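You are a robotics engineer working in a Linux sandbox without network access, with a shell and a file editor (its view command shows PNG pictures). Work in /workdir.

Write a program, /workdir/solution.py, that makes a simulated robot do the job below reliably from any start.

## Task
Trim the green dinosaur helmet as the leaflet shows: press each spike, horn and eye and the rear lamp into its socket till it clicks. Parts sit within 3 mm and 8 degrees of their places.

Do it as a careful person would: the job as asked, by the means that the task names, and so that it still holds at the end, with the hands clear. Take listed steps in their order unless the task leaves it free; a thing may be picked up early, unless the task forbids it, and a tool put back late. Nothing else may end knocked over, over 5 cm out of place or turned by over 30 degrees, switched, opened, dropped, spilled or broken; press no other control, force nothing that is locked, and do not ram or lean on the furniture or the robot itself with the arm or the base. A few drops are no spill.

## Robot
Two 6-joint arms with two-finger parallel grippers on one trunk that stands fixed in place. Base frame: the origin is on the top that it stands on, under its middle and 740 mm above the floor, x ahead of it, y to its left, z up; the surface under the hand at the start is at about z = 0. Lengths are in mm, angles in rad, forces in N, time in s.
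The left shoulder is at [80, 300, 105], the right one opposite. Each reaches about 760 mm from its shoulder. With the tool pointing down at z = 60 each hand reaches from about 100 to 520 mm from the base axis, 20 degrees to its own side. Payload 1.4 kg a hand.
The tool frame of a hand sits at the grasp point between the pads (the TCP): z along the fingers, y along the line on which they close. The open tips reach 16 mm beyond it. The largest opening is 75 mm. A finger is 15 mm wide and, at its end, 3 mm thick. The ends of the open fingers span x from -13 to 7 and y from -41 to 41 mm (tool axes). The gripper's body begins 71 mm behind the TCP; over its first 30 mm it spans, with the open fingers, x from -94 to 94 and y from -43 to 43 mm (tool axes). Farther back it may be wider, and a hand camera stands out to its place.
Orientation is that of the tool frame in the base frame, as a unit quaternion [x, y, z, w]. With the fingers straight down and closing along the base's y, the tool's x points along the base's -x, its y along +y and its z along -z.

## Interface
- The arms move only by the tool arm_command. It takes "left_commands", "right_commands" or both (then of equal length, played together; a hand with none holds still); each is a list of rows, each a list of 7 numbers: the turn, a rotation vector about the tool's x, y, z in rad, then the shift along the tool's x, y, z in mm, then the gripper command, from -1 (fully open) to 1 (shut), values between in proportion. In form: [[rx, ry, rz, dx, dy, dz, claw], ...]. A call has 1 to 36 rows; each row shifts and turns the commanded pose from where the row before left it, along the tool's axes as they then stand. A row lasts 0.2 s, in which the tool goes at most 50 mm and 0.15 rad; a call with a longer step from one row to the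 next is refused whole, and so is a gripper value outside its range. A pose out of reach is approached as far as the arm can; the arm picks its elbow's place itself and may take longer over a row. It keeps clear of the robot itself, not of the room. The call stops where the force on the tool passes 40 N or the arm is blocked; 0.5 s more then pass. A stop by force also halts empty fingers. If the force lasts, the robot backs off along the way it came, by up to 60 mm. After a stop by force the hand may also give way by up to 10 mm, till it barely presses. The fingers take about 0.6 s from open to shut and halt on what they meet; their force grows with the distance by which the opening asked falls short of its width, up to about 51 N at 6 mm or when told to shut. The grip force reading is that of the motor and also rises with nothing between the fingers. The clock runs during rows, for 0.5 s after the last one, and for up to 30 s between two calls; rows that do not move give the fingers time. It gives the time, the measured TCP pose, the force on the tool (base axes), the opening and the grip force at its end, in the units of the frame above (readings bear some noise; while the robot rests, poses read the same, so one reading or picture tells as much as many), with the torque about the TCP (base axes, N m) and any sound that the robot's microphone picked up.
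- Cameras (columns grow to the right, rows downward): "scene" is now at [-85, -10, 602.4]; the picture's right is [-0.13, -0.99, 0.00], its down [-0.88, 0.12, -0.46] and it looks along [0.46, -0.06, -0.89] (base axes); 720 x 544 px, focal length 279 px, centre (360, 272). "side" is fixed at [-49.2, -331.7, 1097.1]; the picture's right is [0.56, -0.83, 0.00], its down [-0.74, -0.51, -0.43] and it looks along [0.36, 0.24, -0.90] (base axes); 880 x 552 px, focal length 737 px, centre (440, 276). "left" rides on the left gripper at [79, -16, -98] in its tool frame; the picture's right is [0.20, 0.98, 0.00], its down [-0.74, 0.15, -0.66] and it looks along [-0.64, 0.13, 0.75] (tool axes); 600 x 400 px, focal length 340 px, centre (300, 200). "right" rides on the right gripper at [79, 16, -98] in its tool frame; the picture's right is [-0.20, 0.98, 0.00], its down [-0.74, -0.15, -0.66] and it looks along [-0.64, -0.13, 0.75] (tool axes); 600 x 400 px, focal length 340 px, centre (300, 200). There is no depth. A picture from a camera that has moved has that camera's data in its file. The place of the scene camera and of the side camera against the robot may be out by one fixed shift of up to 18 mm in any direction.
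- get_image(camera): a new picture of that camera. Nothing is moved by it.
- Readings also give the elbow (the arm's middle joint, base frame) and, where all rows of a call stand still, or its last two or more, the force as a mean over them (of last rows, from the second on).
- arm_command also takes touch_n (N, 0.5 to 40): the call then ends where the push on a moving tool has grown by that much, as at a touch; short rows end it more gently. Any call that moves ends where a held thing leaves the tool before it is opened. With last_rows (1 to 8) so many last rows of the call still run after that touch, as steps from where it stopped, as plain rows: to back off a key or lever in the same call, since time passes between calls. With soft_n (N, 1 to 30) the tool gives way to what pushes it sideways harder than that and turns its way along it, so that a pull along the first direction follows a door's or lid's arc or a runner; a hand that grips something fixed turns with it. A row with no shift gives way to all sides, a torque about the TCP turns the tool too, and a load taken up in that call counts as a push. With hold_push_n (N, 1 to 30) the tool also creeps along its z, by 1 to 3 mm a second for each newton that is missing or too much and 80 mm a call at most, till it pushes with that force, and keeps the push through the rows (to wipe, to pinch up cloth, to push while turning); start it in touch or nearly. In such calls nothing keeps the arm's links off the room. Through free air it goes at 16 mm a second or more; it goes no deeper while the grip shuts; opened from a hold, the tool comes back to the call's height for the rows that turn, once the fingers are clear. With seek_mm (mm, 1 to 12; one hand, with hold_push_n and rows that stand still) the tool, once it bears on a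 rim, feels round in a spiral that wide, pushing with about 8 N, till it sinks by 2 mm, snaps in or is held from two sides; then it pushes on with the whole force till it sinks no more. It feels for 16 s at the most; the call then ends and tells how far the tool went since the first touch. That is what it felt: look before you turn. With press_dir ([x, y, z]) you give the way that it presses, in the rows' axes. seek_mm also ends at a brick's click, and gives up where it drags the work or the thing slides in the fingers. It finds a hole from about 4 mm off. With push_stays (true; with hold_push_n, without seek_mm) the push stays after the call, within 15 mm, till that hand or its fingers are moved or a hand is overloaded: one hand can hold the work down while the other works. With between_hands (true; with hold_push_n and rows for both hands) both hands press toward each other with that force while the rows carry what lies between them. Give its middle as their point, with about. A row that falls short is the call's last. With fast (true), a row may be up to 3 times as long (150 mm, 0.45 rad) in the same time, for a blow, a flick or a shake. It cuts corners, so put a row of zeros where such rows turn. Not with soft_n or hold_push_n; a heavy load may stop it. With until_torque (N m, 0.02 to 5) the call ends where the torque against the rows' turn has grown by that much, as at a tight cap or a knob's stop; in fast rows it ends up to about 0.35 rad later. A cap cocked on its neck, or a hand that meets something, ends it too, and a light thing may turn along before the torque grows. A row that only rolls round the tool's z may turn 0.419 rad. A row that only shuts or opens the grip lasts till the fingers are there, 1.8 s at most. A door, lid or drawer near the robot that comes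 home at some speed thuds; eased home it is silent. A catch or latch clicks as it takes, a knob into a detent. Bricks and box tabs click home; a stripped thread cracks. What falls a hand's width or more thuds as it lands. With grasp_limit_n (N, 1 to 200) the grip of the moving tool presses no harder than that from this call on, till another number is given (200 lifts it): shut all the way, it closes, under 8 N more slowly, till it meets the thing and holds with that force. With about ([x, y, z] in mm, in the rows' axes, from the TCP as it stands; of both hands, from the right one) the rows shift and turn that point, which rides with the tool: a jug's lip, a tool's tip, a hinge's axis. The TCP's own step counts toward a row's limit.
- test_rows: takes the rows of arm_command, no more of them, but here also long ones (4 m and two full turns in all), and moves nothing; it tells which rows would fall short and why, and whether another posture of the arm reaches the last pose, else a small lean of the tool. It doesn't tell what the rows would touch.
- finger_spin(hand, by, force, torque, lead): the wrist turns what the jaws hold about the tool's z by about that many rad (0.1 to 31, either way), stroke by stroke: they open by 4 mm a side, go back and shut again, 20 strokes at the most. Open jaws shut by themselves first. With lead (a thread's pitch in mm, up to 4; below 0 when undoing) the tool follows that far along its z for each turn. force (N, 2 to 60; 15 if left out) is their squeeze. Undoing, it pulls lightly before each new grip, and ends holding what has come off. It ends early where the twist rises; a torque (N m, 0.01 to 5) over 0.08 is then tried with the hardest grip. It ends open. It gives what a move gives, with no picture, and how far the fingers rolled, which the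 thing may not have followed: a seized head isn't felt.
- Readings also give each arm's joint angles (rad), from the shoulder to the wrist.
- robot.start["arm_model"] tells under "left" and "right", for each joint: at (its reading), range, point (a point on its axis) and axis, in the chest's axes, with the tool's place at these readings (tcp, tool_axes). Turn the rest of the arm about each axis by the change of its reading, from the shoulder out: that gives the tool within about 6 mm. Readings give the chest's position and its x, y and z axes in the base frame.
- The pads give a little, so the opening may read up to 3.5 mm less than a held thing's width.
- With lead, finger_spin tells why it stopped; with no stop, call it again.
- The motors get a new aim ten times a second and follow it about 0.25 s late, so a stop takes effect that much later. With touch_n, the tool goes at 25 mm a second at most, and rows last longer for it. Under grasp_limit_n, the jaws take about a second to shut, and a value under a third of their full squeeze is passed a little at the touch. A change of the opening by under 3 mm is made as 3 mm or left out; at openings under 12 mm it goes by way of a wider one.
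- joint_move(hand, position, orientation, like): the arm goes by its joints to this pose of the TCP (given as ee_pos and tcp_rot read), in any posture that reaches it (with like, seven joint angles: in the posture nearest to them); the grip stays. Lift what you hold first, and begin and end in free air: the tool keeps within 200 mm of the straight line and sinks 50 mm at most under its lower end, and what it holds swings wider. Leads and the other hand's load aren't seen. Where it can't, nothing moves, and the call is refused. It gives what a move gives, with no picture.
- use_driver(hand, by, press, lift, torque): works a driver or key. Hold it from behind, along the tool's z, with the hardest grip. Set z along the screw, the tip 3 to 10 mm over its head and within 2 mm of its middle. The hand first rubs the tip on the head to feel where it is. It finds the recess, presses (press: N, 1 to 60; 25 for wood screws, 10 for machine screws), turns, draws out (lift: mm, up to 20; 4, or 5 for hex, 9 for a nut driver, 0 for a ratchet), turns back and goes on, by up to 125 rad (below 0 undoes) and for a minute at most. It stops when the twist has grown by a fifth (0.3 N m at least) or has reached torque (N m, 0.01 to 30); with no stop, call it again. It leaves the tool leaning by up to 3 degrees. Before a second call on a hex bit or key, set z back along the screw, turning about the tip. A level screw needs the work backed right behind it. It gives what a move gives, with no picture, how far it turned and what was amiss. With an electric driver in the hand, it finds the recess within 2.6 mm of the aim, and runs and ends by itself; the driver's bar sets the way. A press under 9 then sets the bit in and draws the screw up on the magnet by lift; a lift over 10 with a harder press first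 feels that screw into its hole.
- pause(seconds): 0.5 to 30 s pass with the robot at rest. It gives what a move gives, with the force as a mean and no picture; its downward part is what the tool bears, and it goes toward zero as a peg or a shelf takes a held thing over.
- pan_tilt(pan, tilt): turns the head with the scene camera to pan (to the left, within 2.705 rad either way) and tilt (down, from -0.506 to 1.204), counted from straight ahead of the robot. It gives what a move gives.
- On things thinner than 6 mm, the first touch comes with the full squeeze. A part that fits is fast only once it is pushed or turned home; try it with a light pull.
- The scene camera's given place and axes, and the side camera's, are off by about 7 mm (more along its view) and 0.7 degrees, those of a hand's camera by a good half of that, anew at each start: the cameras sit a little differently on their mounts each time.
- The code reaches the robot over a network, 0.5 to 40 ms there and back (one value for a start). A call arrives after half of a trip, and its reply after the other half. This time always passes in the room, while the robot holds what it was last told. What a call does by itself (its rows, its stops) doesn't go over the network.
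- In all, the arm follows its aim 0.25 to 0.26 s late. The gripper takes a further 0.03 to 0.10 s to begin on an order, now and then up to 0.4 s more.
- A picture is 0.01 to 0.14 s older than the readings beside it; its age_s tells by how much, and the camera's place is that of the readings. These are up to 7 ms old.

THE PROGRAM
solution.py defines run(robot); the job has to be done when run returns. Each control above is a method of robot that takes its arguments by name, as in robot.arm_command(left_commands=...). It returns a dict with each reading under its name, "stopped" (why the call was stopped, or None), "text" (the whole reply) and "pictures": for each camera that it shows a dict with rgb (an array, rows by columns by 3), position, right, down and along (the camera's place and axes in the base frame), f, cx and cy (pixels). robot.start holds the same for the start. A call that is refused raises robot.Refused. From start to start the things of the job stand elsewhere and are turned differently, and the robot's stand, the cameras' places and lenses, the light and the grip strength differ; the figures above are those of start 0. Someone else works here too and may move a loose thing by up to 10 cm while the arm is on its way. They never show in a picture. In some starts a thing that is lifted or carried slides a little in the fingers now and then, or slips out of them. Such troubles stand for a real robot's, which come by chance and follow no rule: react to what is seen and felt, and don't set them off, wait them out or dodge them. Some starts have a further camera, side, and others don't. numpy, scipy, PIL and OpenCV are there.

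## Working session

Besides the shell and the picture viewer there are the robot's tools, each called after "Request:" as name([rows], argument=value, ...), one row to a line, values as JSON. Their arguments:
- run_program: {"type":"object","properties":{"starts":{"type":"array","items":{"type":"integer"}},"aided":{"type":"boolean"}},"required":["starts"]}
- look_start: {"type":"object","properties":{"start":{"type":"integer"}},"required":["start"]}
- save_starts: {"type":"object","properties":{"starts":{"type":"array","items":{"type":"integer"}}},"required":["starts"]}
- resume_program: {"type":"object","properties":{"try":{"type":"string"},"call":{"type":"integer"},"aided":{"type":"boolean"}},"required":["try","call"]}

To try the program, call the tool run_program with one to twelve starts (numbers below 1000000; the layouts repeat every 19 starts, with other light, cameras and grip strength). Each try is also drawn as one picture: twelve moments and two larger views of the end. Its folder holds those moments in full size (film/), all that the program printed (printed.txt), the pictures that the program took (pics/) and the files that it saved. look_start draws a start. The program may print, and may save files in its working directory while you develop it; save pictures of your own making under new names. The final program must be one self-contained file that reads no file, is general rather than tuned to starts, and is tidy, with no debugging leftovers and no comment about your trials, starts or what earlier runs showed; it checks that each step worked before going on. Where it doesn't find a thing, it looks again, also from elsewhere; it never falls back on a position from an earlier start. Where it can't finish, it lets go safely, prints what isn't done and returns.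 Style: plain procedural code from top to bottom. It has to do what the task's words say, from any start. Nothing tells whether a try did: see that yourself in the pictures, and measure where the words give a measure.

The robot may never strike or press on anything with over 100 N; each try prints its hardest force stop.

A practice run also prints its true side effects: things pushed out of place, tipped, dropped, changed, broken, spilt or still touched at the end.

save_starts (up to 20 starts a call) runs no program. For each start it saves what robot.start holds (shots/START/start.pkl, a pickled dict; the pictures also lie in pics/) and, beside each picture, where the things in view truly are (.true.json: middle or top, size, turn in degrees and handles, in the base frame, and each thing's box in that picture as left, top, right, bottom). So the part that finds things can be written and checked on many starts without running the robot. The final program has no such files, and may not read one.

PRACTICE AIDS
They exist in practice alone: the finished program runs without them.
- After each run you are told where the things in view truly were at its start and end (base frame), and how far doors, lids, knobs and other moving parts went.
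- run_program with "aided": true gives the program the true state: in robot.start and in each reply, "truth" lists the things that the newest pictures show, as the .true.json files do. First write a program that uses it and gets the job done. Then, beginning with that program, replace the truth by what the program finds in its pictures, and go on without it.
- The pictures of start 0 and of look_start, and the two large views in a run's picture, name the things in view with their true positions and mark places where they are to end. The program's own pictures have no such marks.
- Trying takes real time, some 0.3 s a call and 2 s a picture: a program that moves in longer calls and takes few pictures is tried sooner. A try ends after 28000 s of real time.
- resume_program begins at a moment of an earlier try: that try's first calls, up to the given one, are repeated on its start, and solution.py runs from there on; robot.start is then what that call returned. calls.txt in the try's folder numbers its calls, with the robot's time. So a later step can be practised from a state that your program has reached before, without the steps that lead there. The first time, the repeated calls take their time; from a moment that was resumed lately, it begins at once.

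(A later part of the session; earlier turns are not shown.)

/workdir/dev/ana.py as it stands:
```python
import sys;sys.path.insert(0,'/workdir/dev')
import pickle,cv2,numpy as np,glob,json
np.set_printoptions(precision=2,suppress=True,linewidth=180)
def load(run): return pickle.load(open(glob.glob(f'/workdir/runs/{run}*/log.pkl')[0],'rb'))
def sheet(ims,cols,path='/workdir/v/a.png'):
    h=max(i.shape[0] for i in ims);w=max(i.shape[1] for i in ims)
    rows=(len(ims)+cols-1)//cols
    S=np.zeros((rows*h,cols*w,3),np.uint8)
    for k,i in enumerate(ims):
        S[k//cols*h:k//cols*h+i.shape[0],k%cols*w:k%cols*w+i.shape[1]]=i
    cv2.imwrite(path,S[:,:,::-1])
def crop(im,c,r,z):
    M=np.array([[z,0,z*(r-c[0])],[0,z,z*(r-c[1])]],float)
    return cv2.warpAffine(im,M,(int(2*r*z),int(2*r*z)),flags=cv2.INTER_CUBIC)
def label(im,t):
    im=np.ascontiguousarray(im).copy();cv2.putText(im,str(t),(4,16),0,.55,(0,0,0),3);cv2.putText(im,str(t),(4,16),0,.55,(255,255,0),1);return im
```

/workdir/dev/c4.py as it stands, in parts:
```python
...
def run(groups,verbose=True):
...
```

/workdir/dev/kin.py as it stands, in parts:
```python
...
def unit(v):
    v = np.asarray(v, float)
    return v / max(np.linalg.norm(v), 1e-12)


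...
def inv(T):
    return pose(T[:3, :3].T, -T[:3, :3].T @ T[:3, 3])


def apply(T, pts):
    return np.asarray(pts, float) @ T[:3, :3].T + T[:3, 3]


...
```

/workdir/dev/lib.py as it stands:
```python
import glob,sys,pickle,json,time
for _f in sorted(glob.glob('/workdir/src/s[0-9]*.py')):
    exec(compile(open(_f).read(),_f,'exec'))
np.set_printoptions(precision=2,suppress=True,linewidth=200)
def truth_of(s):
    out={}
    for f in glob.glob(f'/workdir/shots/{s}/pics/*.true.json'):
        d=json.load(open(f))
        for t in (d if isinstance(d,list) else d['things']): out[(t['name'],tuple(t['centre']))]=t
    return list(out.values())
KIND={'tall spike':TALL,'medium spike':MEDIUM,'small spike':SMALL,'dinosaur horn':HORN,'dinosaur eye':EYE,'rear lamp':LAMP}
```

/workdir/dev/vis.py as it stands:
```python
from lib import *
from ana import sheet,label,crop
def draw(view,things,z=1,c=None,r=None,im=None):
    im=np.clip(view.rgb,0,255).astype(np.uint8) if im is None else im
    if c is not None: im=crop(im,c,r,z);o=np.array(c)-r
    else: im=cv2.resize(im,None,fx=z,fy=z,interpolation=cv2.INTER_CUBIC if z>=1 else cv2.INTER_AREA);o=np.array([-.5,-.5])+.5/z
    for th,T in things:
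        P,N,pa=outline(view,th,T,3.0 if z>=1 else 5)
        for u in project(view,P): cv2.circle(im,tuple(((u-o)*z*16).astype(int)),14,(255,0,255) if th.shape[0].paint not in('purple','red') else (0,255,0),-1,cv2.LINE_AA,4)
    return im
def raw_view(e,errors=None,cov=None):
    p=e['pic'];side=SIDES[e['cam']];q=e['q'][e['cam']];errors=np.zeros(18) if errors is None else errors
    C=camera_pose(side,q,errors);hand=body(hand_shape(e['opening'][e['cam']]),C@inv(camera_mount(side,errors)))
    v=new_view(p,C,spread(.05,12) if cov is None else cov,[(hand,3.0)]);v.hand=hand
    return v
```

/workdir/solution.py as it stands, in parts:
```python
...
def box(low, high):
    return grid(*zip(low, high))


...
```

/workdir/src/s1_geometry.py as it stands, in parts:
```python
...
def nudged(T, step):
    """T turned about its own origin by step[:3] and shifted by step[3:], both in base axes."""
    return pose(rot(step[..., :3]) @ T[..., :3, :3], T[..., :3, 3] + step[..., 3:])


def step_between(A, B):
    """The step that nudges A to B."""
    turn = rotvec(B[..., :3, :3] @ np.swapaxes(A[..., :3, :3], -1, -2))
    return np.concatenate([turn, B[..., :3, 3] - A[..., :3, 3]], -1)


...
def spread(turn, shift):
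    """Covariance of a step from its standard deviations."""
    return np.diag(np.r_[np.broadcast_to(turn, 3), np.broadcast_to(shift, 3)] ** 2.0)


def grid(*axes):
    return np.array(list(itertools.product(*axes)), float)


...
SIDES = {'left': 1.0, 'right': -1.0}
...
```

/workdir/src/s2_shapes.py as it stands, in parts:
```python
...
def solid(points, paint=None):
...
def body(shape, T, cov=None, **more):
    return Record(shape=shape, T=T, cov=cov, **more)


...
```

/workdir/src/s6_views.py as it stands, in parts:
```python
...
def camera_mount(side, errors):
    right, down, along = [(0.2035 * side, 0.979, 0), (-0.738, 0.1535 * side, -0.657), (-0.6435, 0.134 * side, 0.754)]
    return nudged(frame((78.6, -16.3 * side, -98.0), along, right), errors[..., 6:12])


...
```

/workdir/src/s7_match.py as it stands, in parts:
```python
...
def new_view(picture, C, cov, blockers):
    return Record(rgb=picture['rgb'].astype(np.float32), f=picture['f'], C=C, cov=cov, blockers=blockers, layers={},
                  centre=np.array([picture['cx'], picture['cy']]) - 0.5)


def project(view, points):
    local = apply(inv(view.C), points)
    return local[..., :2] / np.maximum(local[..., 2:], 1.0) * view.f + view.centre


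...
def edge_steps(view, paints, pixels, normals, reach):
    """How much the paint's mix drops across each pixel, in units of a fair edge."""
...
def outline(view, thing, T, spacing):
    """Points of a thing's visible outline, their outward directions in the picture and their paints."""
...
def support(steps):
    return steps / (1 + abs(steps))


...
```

View /workdir/v/a.png

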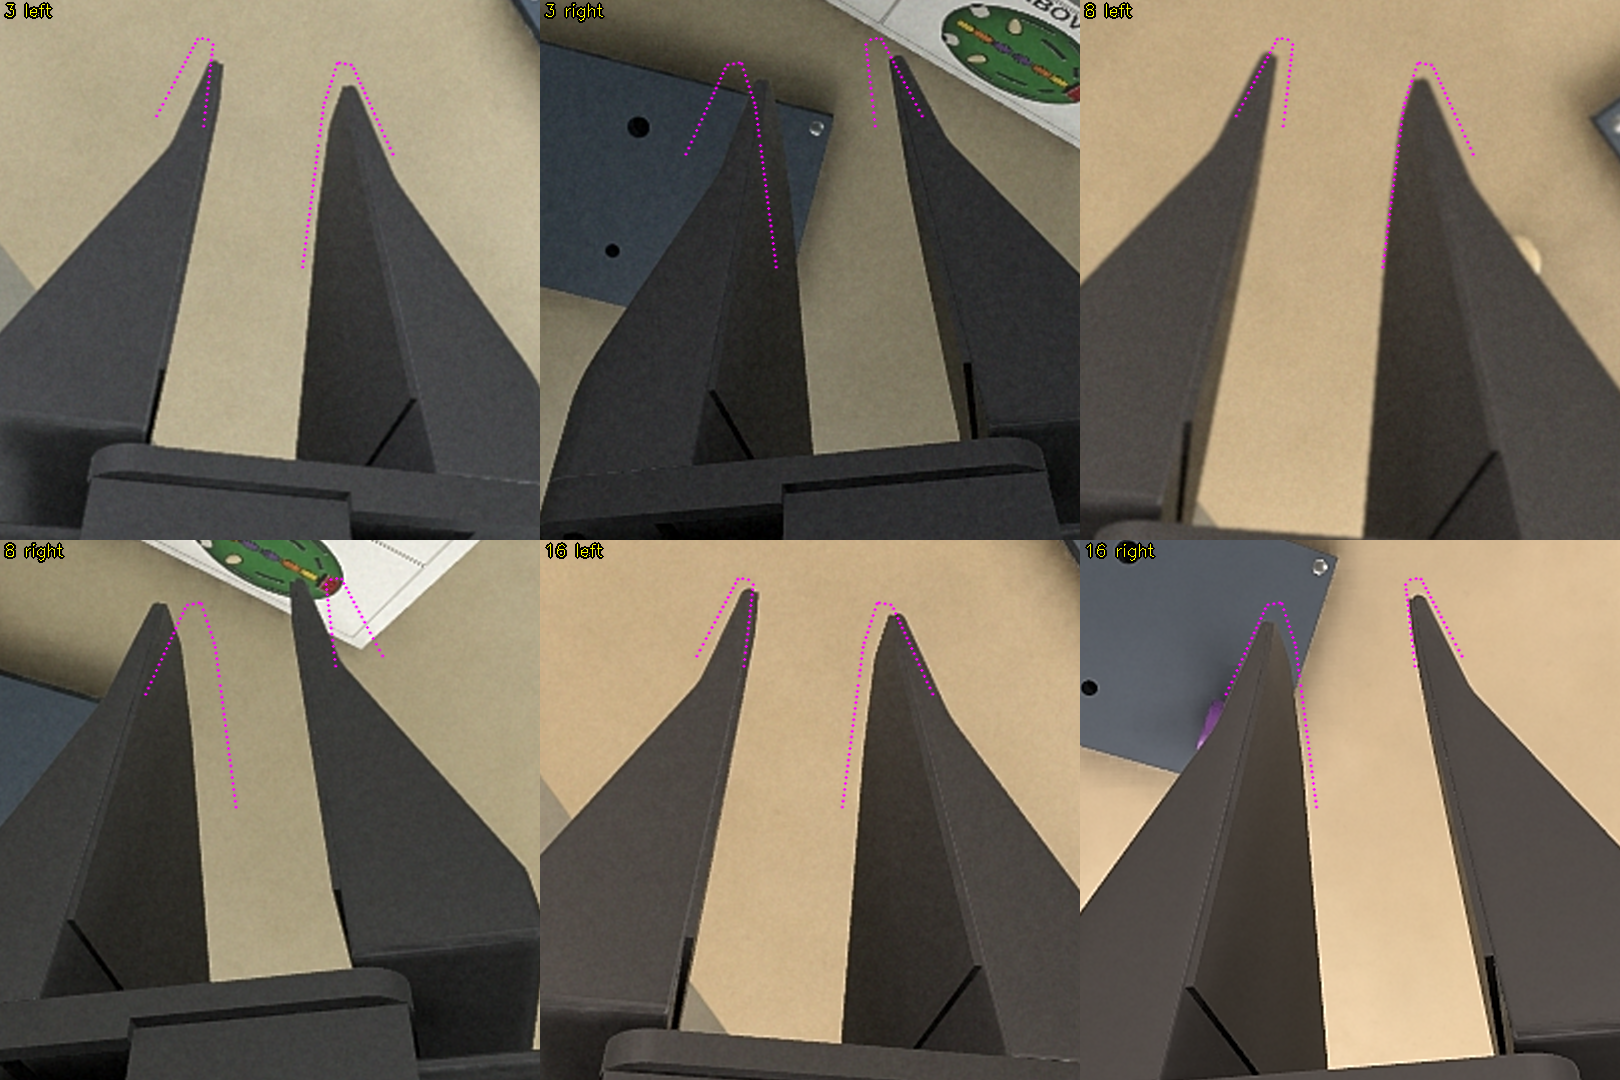

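```bash
cd /workdir/dev; export OMP_NUM_THREADS=1; cat > c5.py <<'EOF'
from c4 import *
base={'off':('arm',[.03]*6),'mount':('arm',[.004]*3+[4,3.5,5]),'sag':('all',[.01,.01,.03,.05,.05])}
hel={'helmet':('start',[1e-5,1e-5,.03,12,12,.01])}
run({**base,**hel})
for g,v in {'root':('arm',[.005]*3+[3]*3),'stand':('start',[.01,.01,1e-5,.01,.01,5]),'len':('arm',[2]*3),'scale':('all',[.02]),'gain':('arm',[.005]*6),'model':('all',[.02]*3+[5]*3),'sagA':('arm',[.0005,.001,.005,.01,.01])}.items():
    run({**base,**hel,g:v},g in('scale','model'))
EOF
python c5.py | grep -v '^    \(off\|mount\).*xx'
```

```text
== ['off', 'mount', 'sag', 'helmet'] chi2 173 prior 66 logdet 412 n 264 miss [0.16 0.18 0.15 1.21 1.02 1.16]
    off (3, 1.0) [ 1.26 -0.65  0.39  0.66  0.1   1.59] +- [0.13 0.25 0.69 0.21 0.09 0.26]
    off (3, -1.0) [-1.61 -1.2   1.82  2.42 -0.13  2.79] +- [0.21 0.22 0.61 0.21 0.09 0.29]
    off (8, 1.0) [ 1.57  0.21 -0.19 -1.8   1.27 -0.67] +- [0.22 0.3  0.8  0.27 0.1  0.28]
    off (8, -1.0) [-1.14  0.92 -1.39  2.38 -0.18 -0.78] +- [0.33 0.4  0.82 0.37 0.15 0.4 ]
    off (16, 1.0) [ 0.73 -0.2  -0.5  -2.14 -1.57  1.97] +- [0.13 0.26 0.69 0.2  0.1  0.26]
    off (16, -1.0) [-1.05 -0.65 -0.07  0.08  0.78 -2.47] +- [0.17 0.18 0.59 0.19 0.06 0.25]
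    mount (3, 1.0) [ 0.09 -0.23 -0.02  2.31 -1.41  2.99] +- [0.07 0.07 0.22 0.41 0.6  0.69]
    mount (3, -1.0) [ 0.15  0.12  0.09  2.62 -4.32 -3.63] +- [0.07 0.07 0.22 0.29 0.57 1.19]
    mount (8, 1.0) [-0.11 -0.18 -0.   -5.36  2.38 12.42] +- [0.08 0.08 0.22 0.41 0.6  1.  ]
    mount (8, -1.0) [-0.06  0.11 -0.07 -4.42  5.93  8.06] +- [0.07 0.07 0.22 0.29 0.55 2.42]
    mount (16, 1.0) [-0.14 -0.38 -0.03 -4.61 -0.58 11.11] +- [0.07 0.08 0.22 0.45 0.6  0.7 ]
    mount (16, -1.0) [-0.03  0.21 -0.05 -5.32 -0.35 10.49] +- [0.06 0.07 0.22 0.34 0.54 1.15]
    sag 0 [ 0.02  0.22  0.77  0.11 -1.64] +- [0.02 0.11 0.18 0.16 2.04]
    helmet 3 [ -0.     0.    -1.6  -17.39  -5.55   0.  ] +- [0.   0.   0.13 0.77 0.91 0.01]
    helmet 8 [ 0.    0.   -1.36 -2.15 -1.4  -0.  ] +- [0.   0.   0.17 1.14 1.64 0.01]
    helmet 16 [ -0.     0.    -1.39  -0.66 -10.25   0.  ] +- [0.   0.   0.13 0.78 1.05 0.01]
== ['off', 'mount', 'sag', 'helmet', 'root'] chi2 94 prior 74 logdet 436 n 264 miss [0.1  0.12 0.14 0.98 0.78 0.66]
== ['off', 'mount', 'sag', 'helmet', 'stand'] chi2 106 prior 66 logdet 436 n 264 miss [0.11 0.14 0.14 0.99 0.77 0.75]
== ['off', 'mount', 'sag', 'helmet', 'len'] chi2 150 prior 70 logdet 424 n 264 miss [0.16 0.18 0.15 1.09 0.95 1.1 ]
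== ['off', 'mount', 'sag', 'helmet', 'scale'] chi2 162 prior 54 logdet 416 n 264 miss [0.16 0.18 0.15 1.08 0.99 1.14]
    off (3, 1.0) [ 1.05 -0.89  0.86  0.75  0.1   1.57] +- [0.13 0.26 0.7  0.21 0.09 0.26]
    off (3, -1.0) [-1.47 -0.73  1.02  3.08 -0.14  2.74] +- [0.22 0.24 0.63 0.25 0.09 0.29]
    off (8, 1.0) [ 1.46  0.14  0.04 -1.63  1.25 -0.69] +- [0.22 0.3  0.8  0.27 0.1  0.28]
    off (8, -1.0) [-1.05  1.19 -1.74  2.8  -0.18 -0.78] +- [0.33 0.4  0.82 0.38 0.15 0.4 ]
    off (16, 1.0) [ 0.69 -0.24 -0.3  -1.97 -1.56  2.  ] +- [0.13 0.26 0.7  0.2  0.1  0.26]
    off (16, -1.0) [-1.   -0.54 -0.16  0.37  0.77 -2.47] +- [0.17 0.18 0.59 0.2  0.06 0.25]
    mount (3, 1.0) [ 0.1  -0.22 -0.01  4.32 -1.83 -2.12] +- [0.07 0.07 0.22 0.58 0.61 1.25]
    mount (3, -1.0) [ 0.16  0.13  0.09  4.74 -3.97 -5.16] +- [0.07 0.07 0.22 0.52 0.58 1.23]
    mount (8, 1.0) [-0.12 -0.18 -0.   -3.39  1.95  7.52] +- [0.08 0.08 0.22 0.58 0.61 1.42]
    mount (8, -1.0) [-0.04  0.1  -0.07 -2.51  6.43  4.92] +- [0.07 0.07 0.22 0.49 0.56 2.5 ]
    mount (16, 1.0) [-0.13 -0.39 -0.02 -2.51 -1.19  5.95] +- [0.07 0.08 0.22 0.62 0.62 1.27]
    mount (16, -1.0) [-0.01  0.21 -0.05 -3.48  0.2   6.49] +- [0.06 0.07 0.22 0.51 0.56 1.41]
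    sag 0 [ 0.02  0.15  0.7   0.12 -1.73] +- [0.02 0.11 0.18 0.16 2.04]
    helmet 3 [ -0.     0.    -1.41 -16.14  -3.85   0.  ] +- [0.   0.   0.13 0.81 0.97 0.01]
    helmet 8 [ 0.    0.   -1.28 -1.73 -0.4  -0.  ] +- [0.   0.   0.18 1.14 1.65 0.01]
    helmet 16 [-0.    0.   -1.33 -0.48 -9.65  0.  ] +- [0.   0.   0.13 0.78 1.06 0.01]
    scale 0 [1.6] +- [0.33]
== ['off', 'mount', 'sag', 'helmet', 'gain'] chi2 126 prior 74 logdet 451 n 264 miss [0.15 0.13 0.13 0.99 0.94 1.04]
== ['off', 'mount', 'sag', 'helmet', 'model'] chi2 120 prior 62 logdet 428 n 264 miss [0.12 0.15 0.14 1.05 0.76 0.82]
    off (3, 1.0) [ 1.2  -0.78  0.69  0.89 -0.34  1.76] +- [0.13 0.27 0.71 0.28 0.11 0.26]
    off (3, -1.0) [-1.58 -0.78  1.65  3.18 -0.2   2.79] +- [0.22 0.23 0.64 0.28 0.11 0.3 ]
    off (8, 1.0) [ 1.58  0.16  0.06 -1.54  0.75 -0.56] +- [0.22 0.31 0.81 0.32 0.13 0.28]
    off (8, -1.0) [-1.17  1.17 -1.2   2.92 -0.39 -0.61] +- [0.33 0.42 0.86 0.42 0.16 0.41]
    off (16, 1.0) [ 0.77 -0.32 -0.2  -1.87 -1.92  2.27] +- [0.14 0.28 0.71 0.26 0.12 0.26]
    off (16, -1.0) [-0.94 -0.57  0.08  0.69  0.83 -2.41] +- [0.18 0.19 0.6  0.25 0.08 0.25]
    mount (3, 1.0) [ 0.13 -0.13 -0.02  2.38 -1.35  2.23] +- [0.07 0.07 0.22 0.42 0.6  0.77]
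    mount (3, -1.0) [ 0.11  0.11  0.09  2.64 -4.28 -3.39] +- [0.07 0.07 0.22 0.29 0.57 1.2 ]
    mount (8, 1.0) [-0.1  -0.13 -0.01 -5.51  2.25 12.29] +- [0.08 0.08 0.22 0.41 0.6  1.05]
    mount (8, -1.0) [-0.05  0.12 -0.07 -4.43  6.05  6.95] +- [0.07 0.07 0.22 0.3  0.55 2.44]
    mount (16, 1.0) [-0.05 -0.29 -0.03 -4.53 -0.53  9.87] +- [0.07 0.08 0.22 0.45 0.61 0.8 ]
    mount (16, -1.0) [-0.05  0.12 -0.04 -5.4  -0.4   9.68] +- [0.06 0.07 0.22 0.34 0.55 1.2 ]
    sag 0 [ 0.05  0.12  0.77  0.77 -0.31] +- [0.02 0.11 0.19 0.21 2.05]
    helmet 3 [ -0.    -0.    -0.72 -17.49  -3.98   0.  ] +- [0.   0.   0.75 4.1  4.13 0.01]
    helmet 8 [ 0.    0.   -0.64 -2.96 -0.67 -0.  ] +- [0.   0.   0.76 4.16 4.32 0.01]
    helmet 16 [ 0.   -0.   -0.51 -1.43 -8.84  0.  ] +- [0.   0.   0.76 4.1  4.16 0.01]
    model 0 [ 0.15 -0.56  0.83  2.76  2.09 -0.21] +- [0.07 0.09 0.75 4.04 4.06 0.96]
== ['off', 'mount', 'sag', 'helmet', 'sagA'] chi2 142 prior 73 logdet 420 n 264 miss [0.15 0.14 0.15 1.04 0.97 1.11]
```

```bash
cd /workdir/dev; export OMP_NUM_THREADS=1; cat > f3.py <<'EOF'
from vis import *
L=pickle.load(open(f'../runs/009_start16/log.pkl','rb'))
E=[e for e in L if e['tag']=='finger' and e['cam']=='left']
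g=lambda im:(255*(im/255.)**.6).astype(np.uint8)
sheet([cv2.resize(g(E[k]['pic']['rgb'])[120:],None,fx=2.3,fy=2.3,interpolation=cv2.INTER_CUBIC) for k in (3,2)],1)
EOF
python f3.py
```

```text
(no output)
```

View /workdir/v/a.png

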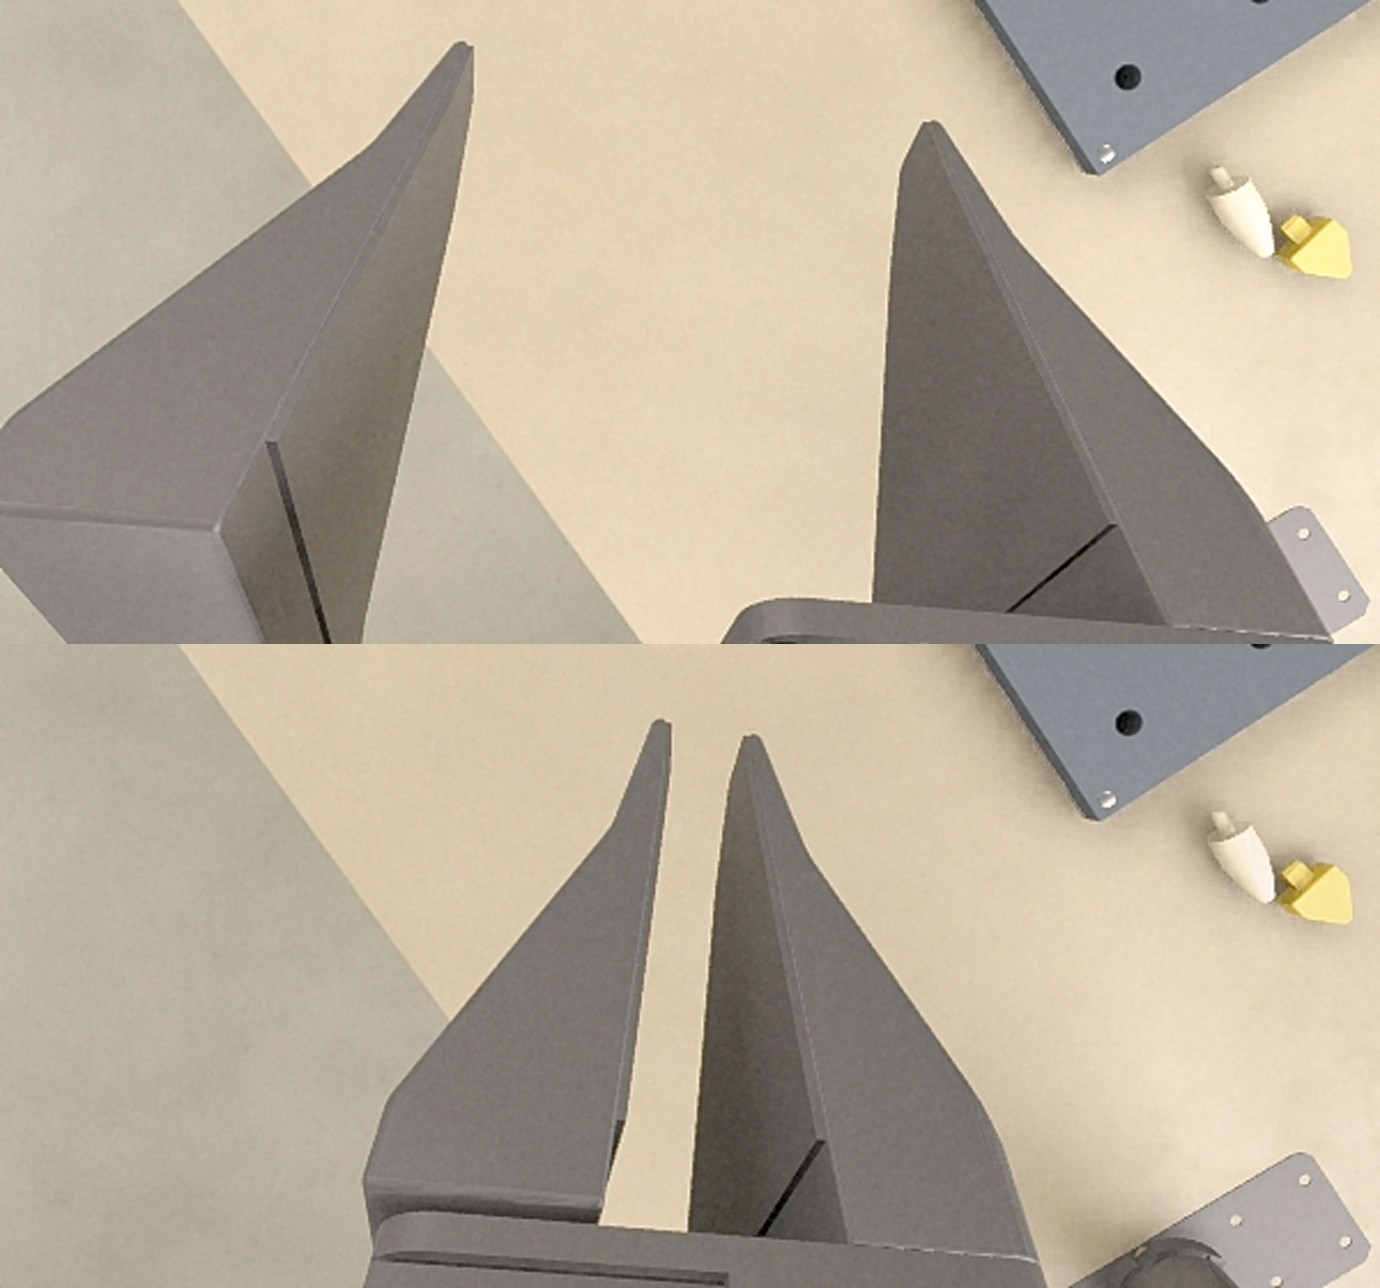

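```bash
cd /workdir/dev; export OMP_NUM_THREADS=1; cat > shapefit.py <<'EOF'
from vis import *
def edge_points(view,thing,T,reach,spacing=2.0,minstep=1.0):
    P,N,pa=outline(view,thing,T,spacing)
    if len(P)<5: return np.zeros((0,2)),np.zeros((0,2)),np.zeros(0)
    off=np.arange(-reach-1,reach+1.1,.5);u0=project(view,P);px=u0+off[:,None,None]*N
    st=edge_steps(view,pa,px,N,1);b,h,a=st[:-2],st[1:-1],st[2:]
    lk=h/(4+abs(h))*((h>=b)&(h>a))*np.exp(-.5*(off[1:-1,None]/reach)**2);at=lk.argmax(0),np.arange(len(P))
    m=off[1:-1][at[0]]+.25*np.clip((b[at]-a[at])/np.minimum(b[at]-2*h[at]+a[at],-1e-6),-2,2)
    ok=(lk[at]>0)&(h[at]>minstep)
    return u0[ok],(u0+m[:,None]*N)[ok],support(h[at][ok])
def hull_dist(uv,pts):
    H=uv[cv2.convexHull(uv.astype(np.float32),returnPoints=False).ravel()]
    e=np.roll(H,-1,0)-H;n=unit(e[:,::-1]*(1,-1));n*=np.sign(((H-H.mean(0))*n).sum(1))[:,None]
    return (pts@n.T-(H*n).sum(1)).max(1)
def shapefit(items,points_of,shape_of,x0,xsig,poses,reaches=(6,4,3,2,2,1.5),minstep=1.0,wmax=200):
    """items: Record(view,key,arg,T(step)->pose of thing, or C(step)); poses: key->(step0,cov)"""
    keys=list(poses);x=np.array(x0,float);xsig=np.array(xsig,float);nx=len(x);S={k:np.array(poses[k][0],float) for k in keys}
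    for reach in reaches:
        A=block_diag(np.diag(xsig**-2),*[np.linalg.inv(poses[k][1]) for k in keys]);b=A@np.concatenate([x0-x]+[poses[k][0]-S[k] for k in keys]);R=[]
        for it in items:
            T=it.T(S[it.key]);u0,u,w=edge_points(it.view,body(shape_of(x,it.arg),T),T,reach,minstep=minstep)
            if len(u)<5: continue
            pcs=points_of(x,it.arg);own=np.argmin([abs(hull_dist(project(it.view,apply(T,p)),u0)) for p in pcs],0)
            def res(pcs,T):
                r=np.zeros(len(u))
                for k,p in enumerate(pcs):
                    if (own==k).any(): r[own==k]=hull_dist(project(it.view,apply(T,p)),u[own==k])
                return r
            r=res(pcs,T);J=np.zeros((len(u),len(b)));o=nx+6*keys.index(it.key)
            for j in range(nx): J[:,j]=(res(points_of(x+.02*np.eye(nx)[j],it.arg),T)-r)/.02
            for j,h in enumerate([2e-4]*3+[.02]*3): J[:,o+j]=(res(pcs,it.T(S[it.key]+h*np.eye(6)[j]))-r)/h
            W=w**2/(1+(r/(.3*reach))**2)/.5**2*min(1,wmax/len(u));A+=J.T@(J*W[:,None]);b-=J.T@(W*r);R.append(r);it.r=r
        d=np.linalg.solve(A,b);x+=d[:nx]
        for j,k in enumerate(keys): S[k]+=d[nx+6*j:nx+6*j+6]
        R=np.concatenate(R)
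    print('n',len(R),'median|r|',np.median(abs(R)).round(3),'within .5:',(abs(R)<.5).mean().round(2))
    return x,np.sqrt(np.diag(np.linalg.inv(A)))[:nx],S
EOF
cat > f4.py <<'EOF'
from shapefit import *
import kin
# levels: z, front, back, thick
x0=np.array([(15.5,4,-2,2.5),(12,6,-7,3.0),(-1,7,-18.5,5.7),(-11,7,-28,8.0),(-45,7,-58,24)],float)
sg=np.array([(.7,2,3,1),(2,2,3,1),(.01,2,3,1),(3,2,4,1.5),(.01,3,8,4)],float)
def pts(x,op):
    lv=[grid((b,f),(op/2,op/2+t),(z,)) for z,f,b,t in x.reshape(-1,4)]
    return [np.vstack(lv[a:b])*(1,s,1) for a,b in((0,4),(3,5)) for s in(1,-1)]
def shp(x,op):
    z,f,b,t=x.reshape(-1,4)[-1]
    return [solid(p,'black') for p in pts(x,op)]+[solid(box((-100,-70,-70),(f+2,70,z+3)),None)]
est={(3,'left'):(2.4,-1.4,2.2),(3,'right'):(2.6,-4.3,-3.4),(8,'left'):(-5.5,2.2,10),(8,'right'):(-4.4,6,6),(16,'left'):(-4.5,-.5,9),(16,'right'):(-5.4,-.4,9)}
rs={(3,'left'):(.13,-.13),(3,'right'):(.11,.11),(8,'left'):(-.1,-.13),(8,'right'):(-.05,.12),(16,'left'):(-.05,-.29),(16,'right'):(-.05,.12)}
items=[];poses={}
def add(key,pic,op):
    sd=SIDES[key[1]];v=new_view(pic,np.eye(4),None,[])
    items.append(Record(view=v,key=key,arg=op,T=lambda st:inv(nudged(camera_mount(sd,np.zeros(18)),st))))
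for s in (3,8,16):
    L=pickle.load(open(f'../runs/009_start{s}/log.pkl','rb'))
    for e in L:
        if e['tag']=='finger': add((s,e['cam']),e['pic'],e['opening'][e['cam']])
for k in est: poses[k]=(np.r_[np.radians(rs[k]),0,est[k]],spread([.0015,.0015,.004],[.5,.7,2]))
if __name__=='__main__':
    x,sd,S=shapefit(items,pts,shp,x0.ravel(),sg.ravel(),poses,(12,9,6,4,3,2,2,1.5,1.5),minstep=1.5)
    print(x.reshape(-1,4));print(sd.reshape(-1,4))
    for k in S: print(k,S[k]*[57,57,57,1,1,1])
    sheet([draw(it.view,[(body(shp(x,it.arg),None),it.T(S[it.key]))],z=2,c=(300,260),r=135) for it in [items[k] for k in (1,6,8,13,18,20)]],3)
EOF
time python f4.py
```

```text
n 5143 median|r| 0.111 within .5: 0.9
[[ 16.16   4.22  -6.25   2.8 ]
 [  7.43   3.92 -14.78   4.49]
 [ -1.     4.06 -18.5    5.98]
 [-10.87   4.33 -27.64   7.62]
 [-45.     4.52 -39.1   21.9 ]]
[[0.38 0.13 0.22 0.03]
 [0.54 0.14 0.44 0.1 ]
 [0.01 0.22 3.   0.08]
 [0.4  0.13 0.17 0.04]
 [0.01 0.14 1.73 0.17]]
(3, 'left') [ 0.18 -0.15 -0.35  2.99 -2.94 -0.13]
(3, 'right') [ 0.17  0.07  0.05  2.9  -3.51 -0.6 ]
(8, 'left') [-0.07  0.    0.38 -6.    2.88 11.58]
(8, 'right') [-0.1   0.11 -0.23 -4.55  6.28  0.78]
(16, 'left') [-0.16 -0.32  0.46 -4.34 -0.87  7.74]
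(16, 'right') [-0.06  0.12 -0.16 -5.14 -0.6   9.67]
real	0m4.504s
user	0m4.305s
sys	0m0.181s
```

View /workdir/v/a.png

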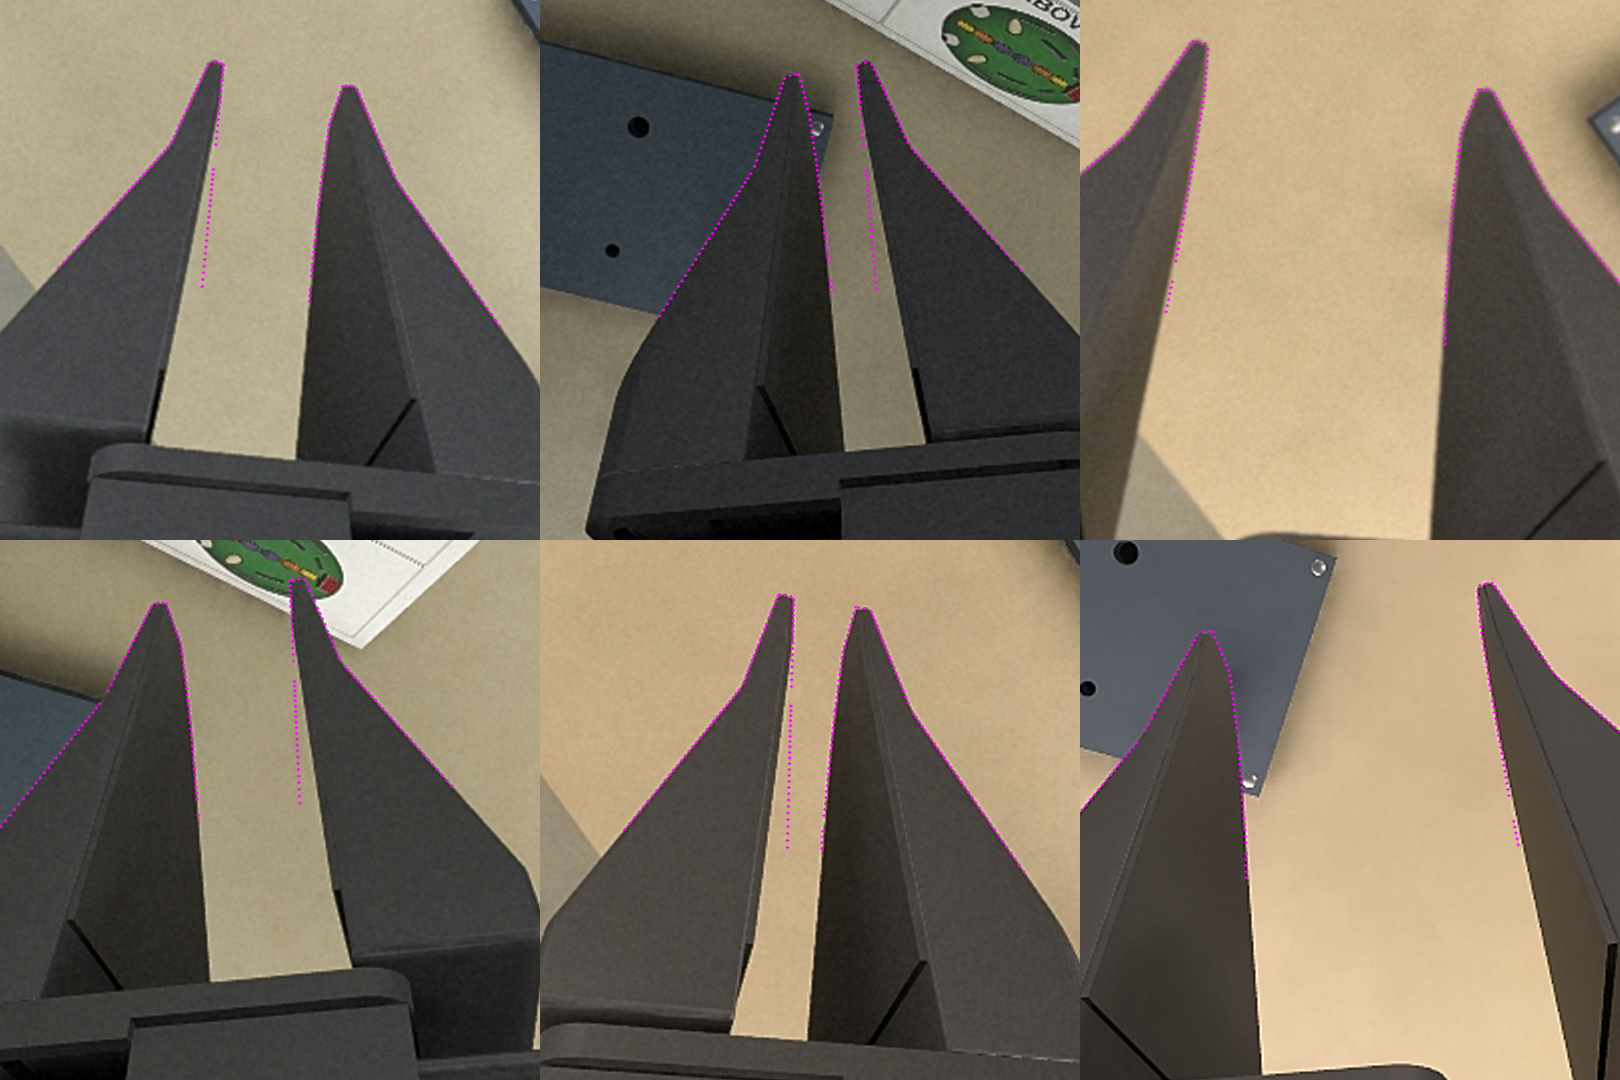

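```bash
cd /workdir/dev; export OMP_NUM_THREADS=1; python - <<'EOF'
import re
s=open('f4.py').read()
a=s.index('x0=np.array');b=s.index('est={')
s=s[:a]+'''x0=np.array([(16,4.2,-6.2,0,2.8),(7.4,4,-14.5,0.3,4.5),(-10.9,4.3,-27.6,1,7.6),(-45,4.5,-50,2.5,22)],float)
sg=np.array([(.7,2,3,.5,1),(3,2,3,1,1),(3,2,4,1.5,1.5),(.01,3,10,3,4)],float)
def pts(x,op):
    lv=[grid((b,f),(op/2+g,op/2+t),(z,)) for z,f,b,g,t in x.reshape(-1,5)]
    return [np.vstack(lv[a:b])*(1,s,1) for a,b in((0,3),(2,4)) for s in(1,-1)]
def shp(x,op):
    z,f,b,g,t=x.reshape(-1,5)[-1]
    return [solid(p,'black') for p in pts(x,op)]+[solid(box((-100,-70,-70),(f+2,70,z+3)),None)]
'''+s[b:].replace('reshape(-1,4)','reshape(-1,5)')
s=s.replace("sheet([draw(it.view,[(body(shp(x,it.arg),None),it.T(S[it.key]))],z=2,c=(300,260),r=135) for it in [items[k] for k in (1,6,8,13,18,20)]],3)","sheet([draw(it.view,[(body(shp(x,it.arg),None),it.T(S[it.key]))],z=2,c=(300,235),r=110) for it in [items[k] for k in (1,8,18)]],3)")
open('f4.py','w').write(s)
EOF
python f4.py
```

```text
n 5472 median|r| 0.085 within .5: 0.99
[[ 16.71   3.9   -6.93   0.1    2.85]
 [  3.24   3.83 -19.     0.08   5.33]
 [-10.71   4.18 -31.41   0.88   7.69]
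 [-45.     4.41 -60.55   2.97  21.99]]
[[0.41 0.12 0.19 0.02 0.03]
 [0.5  0.11 0.36 0.02 0.07]
 [0.42 0.12 0.2  0.02 0.04]
 [0.01 0.12 3.01 0.04 0.18]]
(3, 'left') [ 0.22 -0.15 -0.36  2.9  -2.92  0.04]
(3, 'right') [ 0.2   0.05  0.16  2.93 -3.25 -0.69]
(8, 'left') [-0.04 -0.    0.39 -6.11  2.91 11.79]
(8, 'right') [-0.11  0.14 -0.23 -4.74  6.33  0.9 ]
(16, 'left') [-0.12 -0.33  0.45 -4.43 -0.85  7.94]
(16, 'right') [-0.1   0.09 -0.14 -5.21 -0.57  9.88]
```

View /workdir/v/a.png

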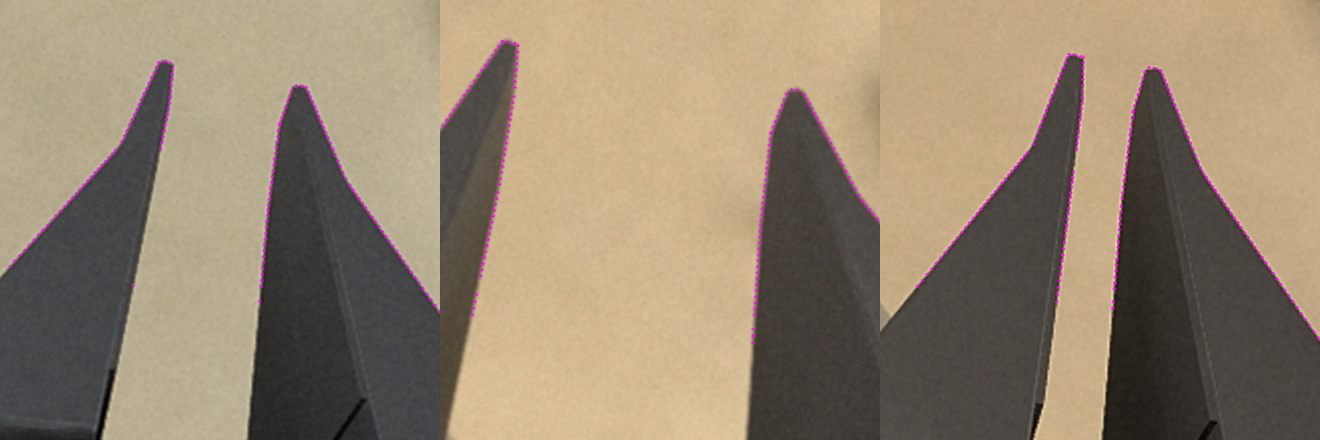

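```bash
cd /workdir/dev; export OMP_NUM_THREADS=1; cat > f5.py <<'EOF'
from f4 import *
X=np.array([(16.71,3.9,-6.93,0.1,2.85),(3.24,3.83,-19,0.08,5.33),(-10.71,4.18,-31.41,.88,7.69),(-45,4.41,-60.55,2.97,21.99)])
rng=np.random.default_rng(0);R=[]
for s in range(19):
    d=pickle.load(open(f'../shots/{s}/start.pkl','rb'));o=[]
    for h,sd in SIDES.items():
        M=camera_mount(sd,np.zeros(18));v=new_view(d['pictures'][h],M,spread(.004,[4.5,4,6]),[])
        hand=body(shp(X.ravel(),d[h+'_grip_width']),np.eye(4),spread(1e-5,1e-3))
        f=fit(v,hand,rng,1000);st=step_between(M,inv(f.T)@M)*[57,57,57,1,1,1];o+=[st,round(f.score,2)];R.append(np.r_[st,f.score])
    print(s,*o)
R=np.array(R);R=R[R[:,6]>.5];print(len(R),R.mean(0),R.std(0));print(np.corrcoef(R[:,3:6].T))
EOF
python f5.py
```

```text
0 [ 0.03 -0.26 -0.09 -6.3   2.12  1.75] 0.83 [ 0.11  0.04 -0.15  0.88  3.99 -1.26] 0.59
1 [-0.12 -0.36  0.08 -7.25  3.17  4.94] 0.84 [ 0.13 -0.4  -0.02 -2.32 -1.67  5.17] 0.6
2 [-0.13  0.05 -0.17 -3.19  2.87  6.65] 0.84 [ 0.23 -0.41 -0.29 -2.44 -2.42  3.21] 0.66
3 [ 0.21 -0.14 -0.31  2.84 -2.83  0.07] 0.87 [ 0.1  -0.13  0.03  3.05 -3.66 -0.29] 0.83
4 [-0.27 -0.21  0.1  -2.47 -5.32  1.11] 0.86 [ 0.31 -0.45 -0.27  0.4   3.12 -0.96] 0.73
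5 [-0.38 -0.07 -0.09  1.63 -1.76  0.1 ] 0.83 [ 0.24 -0.08 -0.14 -3.53  1.88  6.06] 0.68
6 [ 0.07 -0.26  0.07 -2.99  3.55  0.47] 0.89 [-0.47 -0.18  0.13 -0.46 -0.58  2.49] 0.83
7 [ 0.11  0.07  0.23 -5.53 -1.64  9.45] 0.87 [-0.04  0.09 -0.06 -5.12  1.4   4.69] 0.63
8 [-0.13  0.04  0.22 -6.23  2.46 11.63] 0.83 [-0.08  0.12 -0.18 -4.84  6.52  0.93] 0.76
9 [-0.05 -0.14  0.02 -5.34  2.12  7.44] 0.82 [-0.18 -0.01  0.05 -1.36 -0.1   3.81] 0.81
10 [ 0.12 -0.06 -0.18 -0.75  3.53 -3.89] 0.86 [-0.    0.08 -0.02  2.58 -1.15  4.68] 0.32
11 [ 0.1   0.22 -0.22  2.19  1.57  1.  ] 0.88 [-0.02 -0.09  0.19  4.61  0.8   2.58] 0.82
12 [-0.06 -0.57 -0.   -1.56  0.14  1.21] 0.85 [ 0.36  0.08 -0.19  2.87  4.16  1.16] 0.77
13 [ 0.15 -0.14 -0.27 -3.08 -0.8   2.74] 0.87 [ 0.13 -0.09 -0.18  2.67  0.47  1.18] 0.82
14 [ 0.16 -0.03 -0.49  2.52  0.02 -3.28] 0.86 [ 0.1   0.01 -0.17  1.5  -1.58 -1.16] 0.83
15 [ 0.07  0.08  0.08 -1.91 -2.76 -5.58] 0.85 [ 0.01 -0.11 -0.1   3.2   4.67 -3.01] 0.52
16 [-0.26 -0.28  0.25 -4.54 -1.42  7.8 ] 0.87 [-0.07 -0.04  0.01 -5.1  -0.23  9.92] 0.73
17 [ 0.08 -0.08 -0.03 -3.26  0.36  0.64] 0.85 [ 0.55 -0.28 -0.14  4.09  1.73 -4.2 ] 0.83
18 [-0.22  0.12  0.02  2.54 -0.78 -1.34] 0.85 [-0.17  0.21  0.21  2.56 -2.14  6.09] 0.26
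36 [ 0.02 -0.11 -0.06 -1.24  0.64  2.03  0.8 ] [0.2  0.18 0.17 3.39 2.59 4.05 0.09]
[[ 1.   -0.11 -0.67]
 [-0.11  1.   -0.02]
 [-0.67 -0.02  1.  ]]
```

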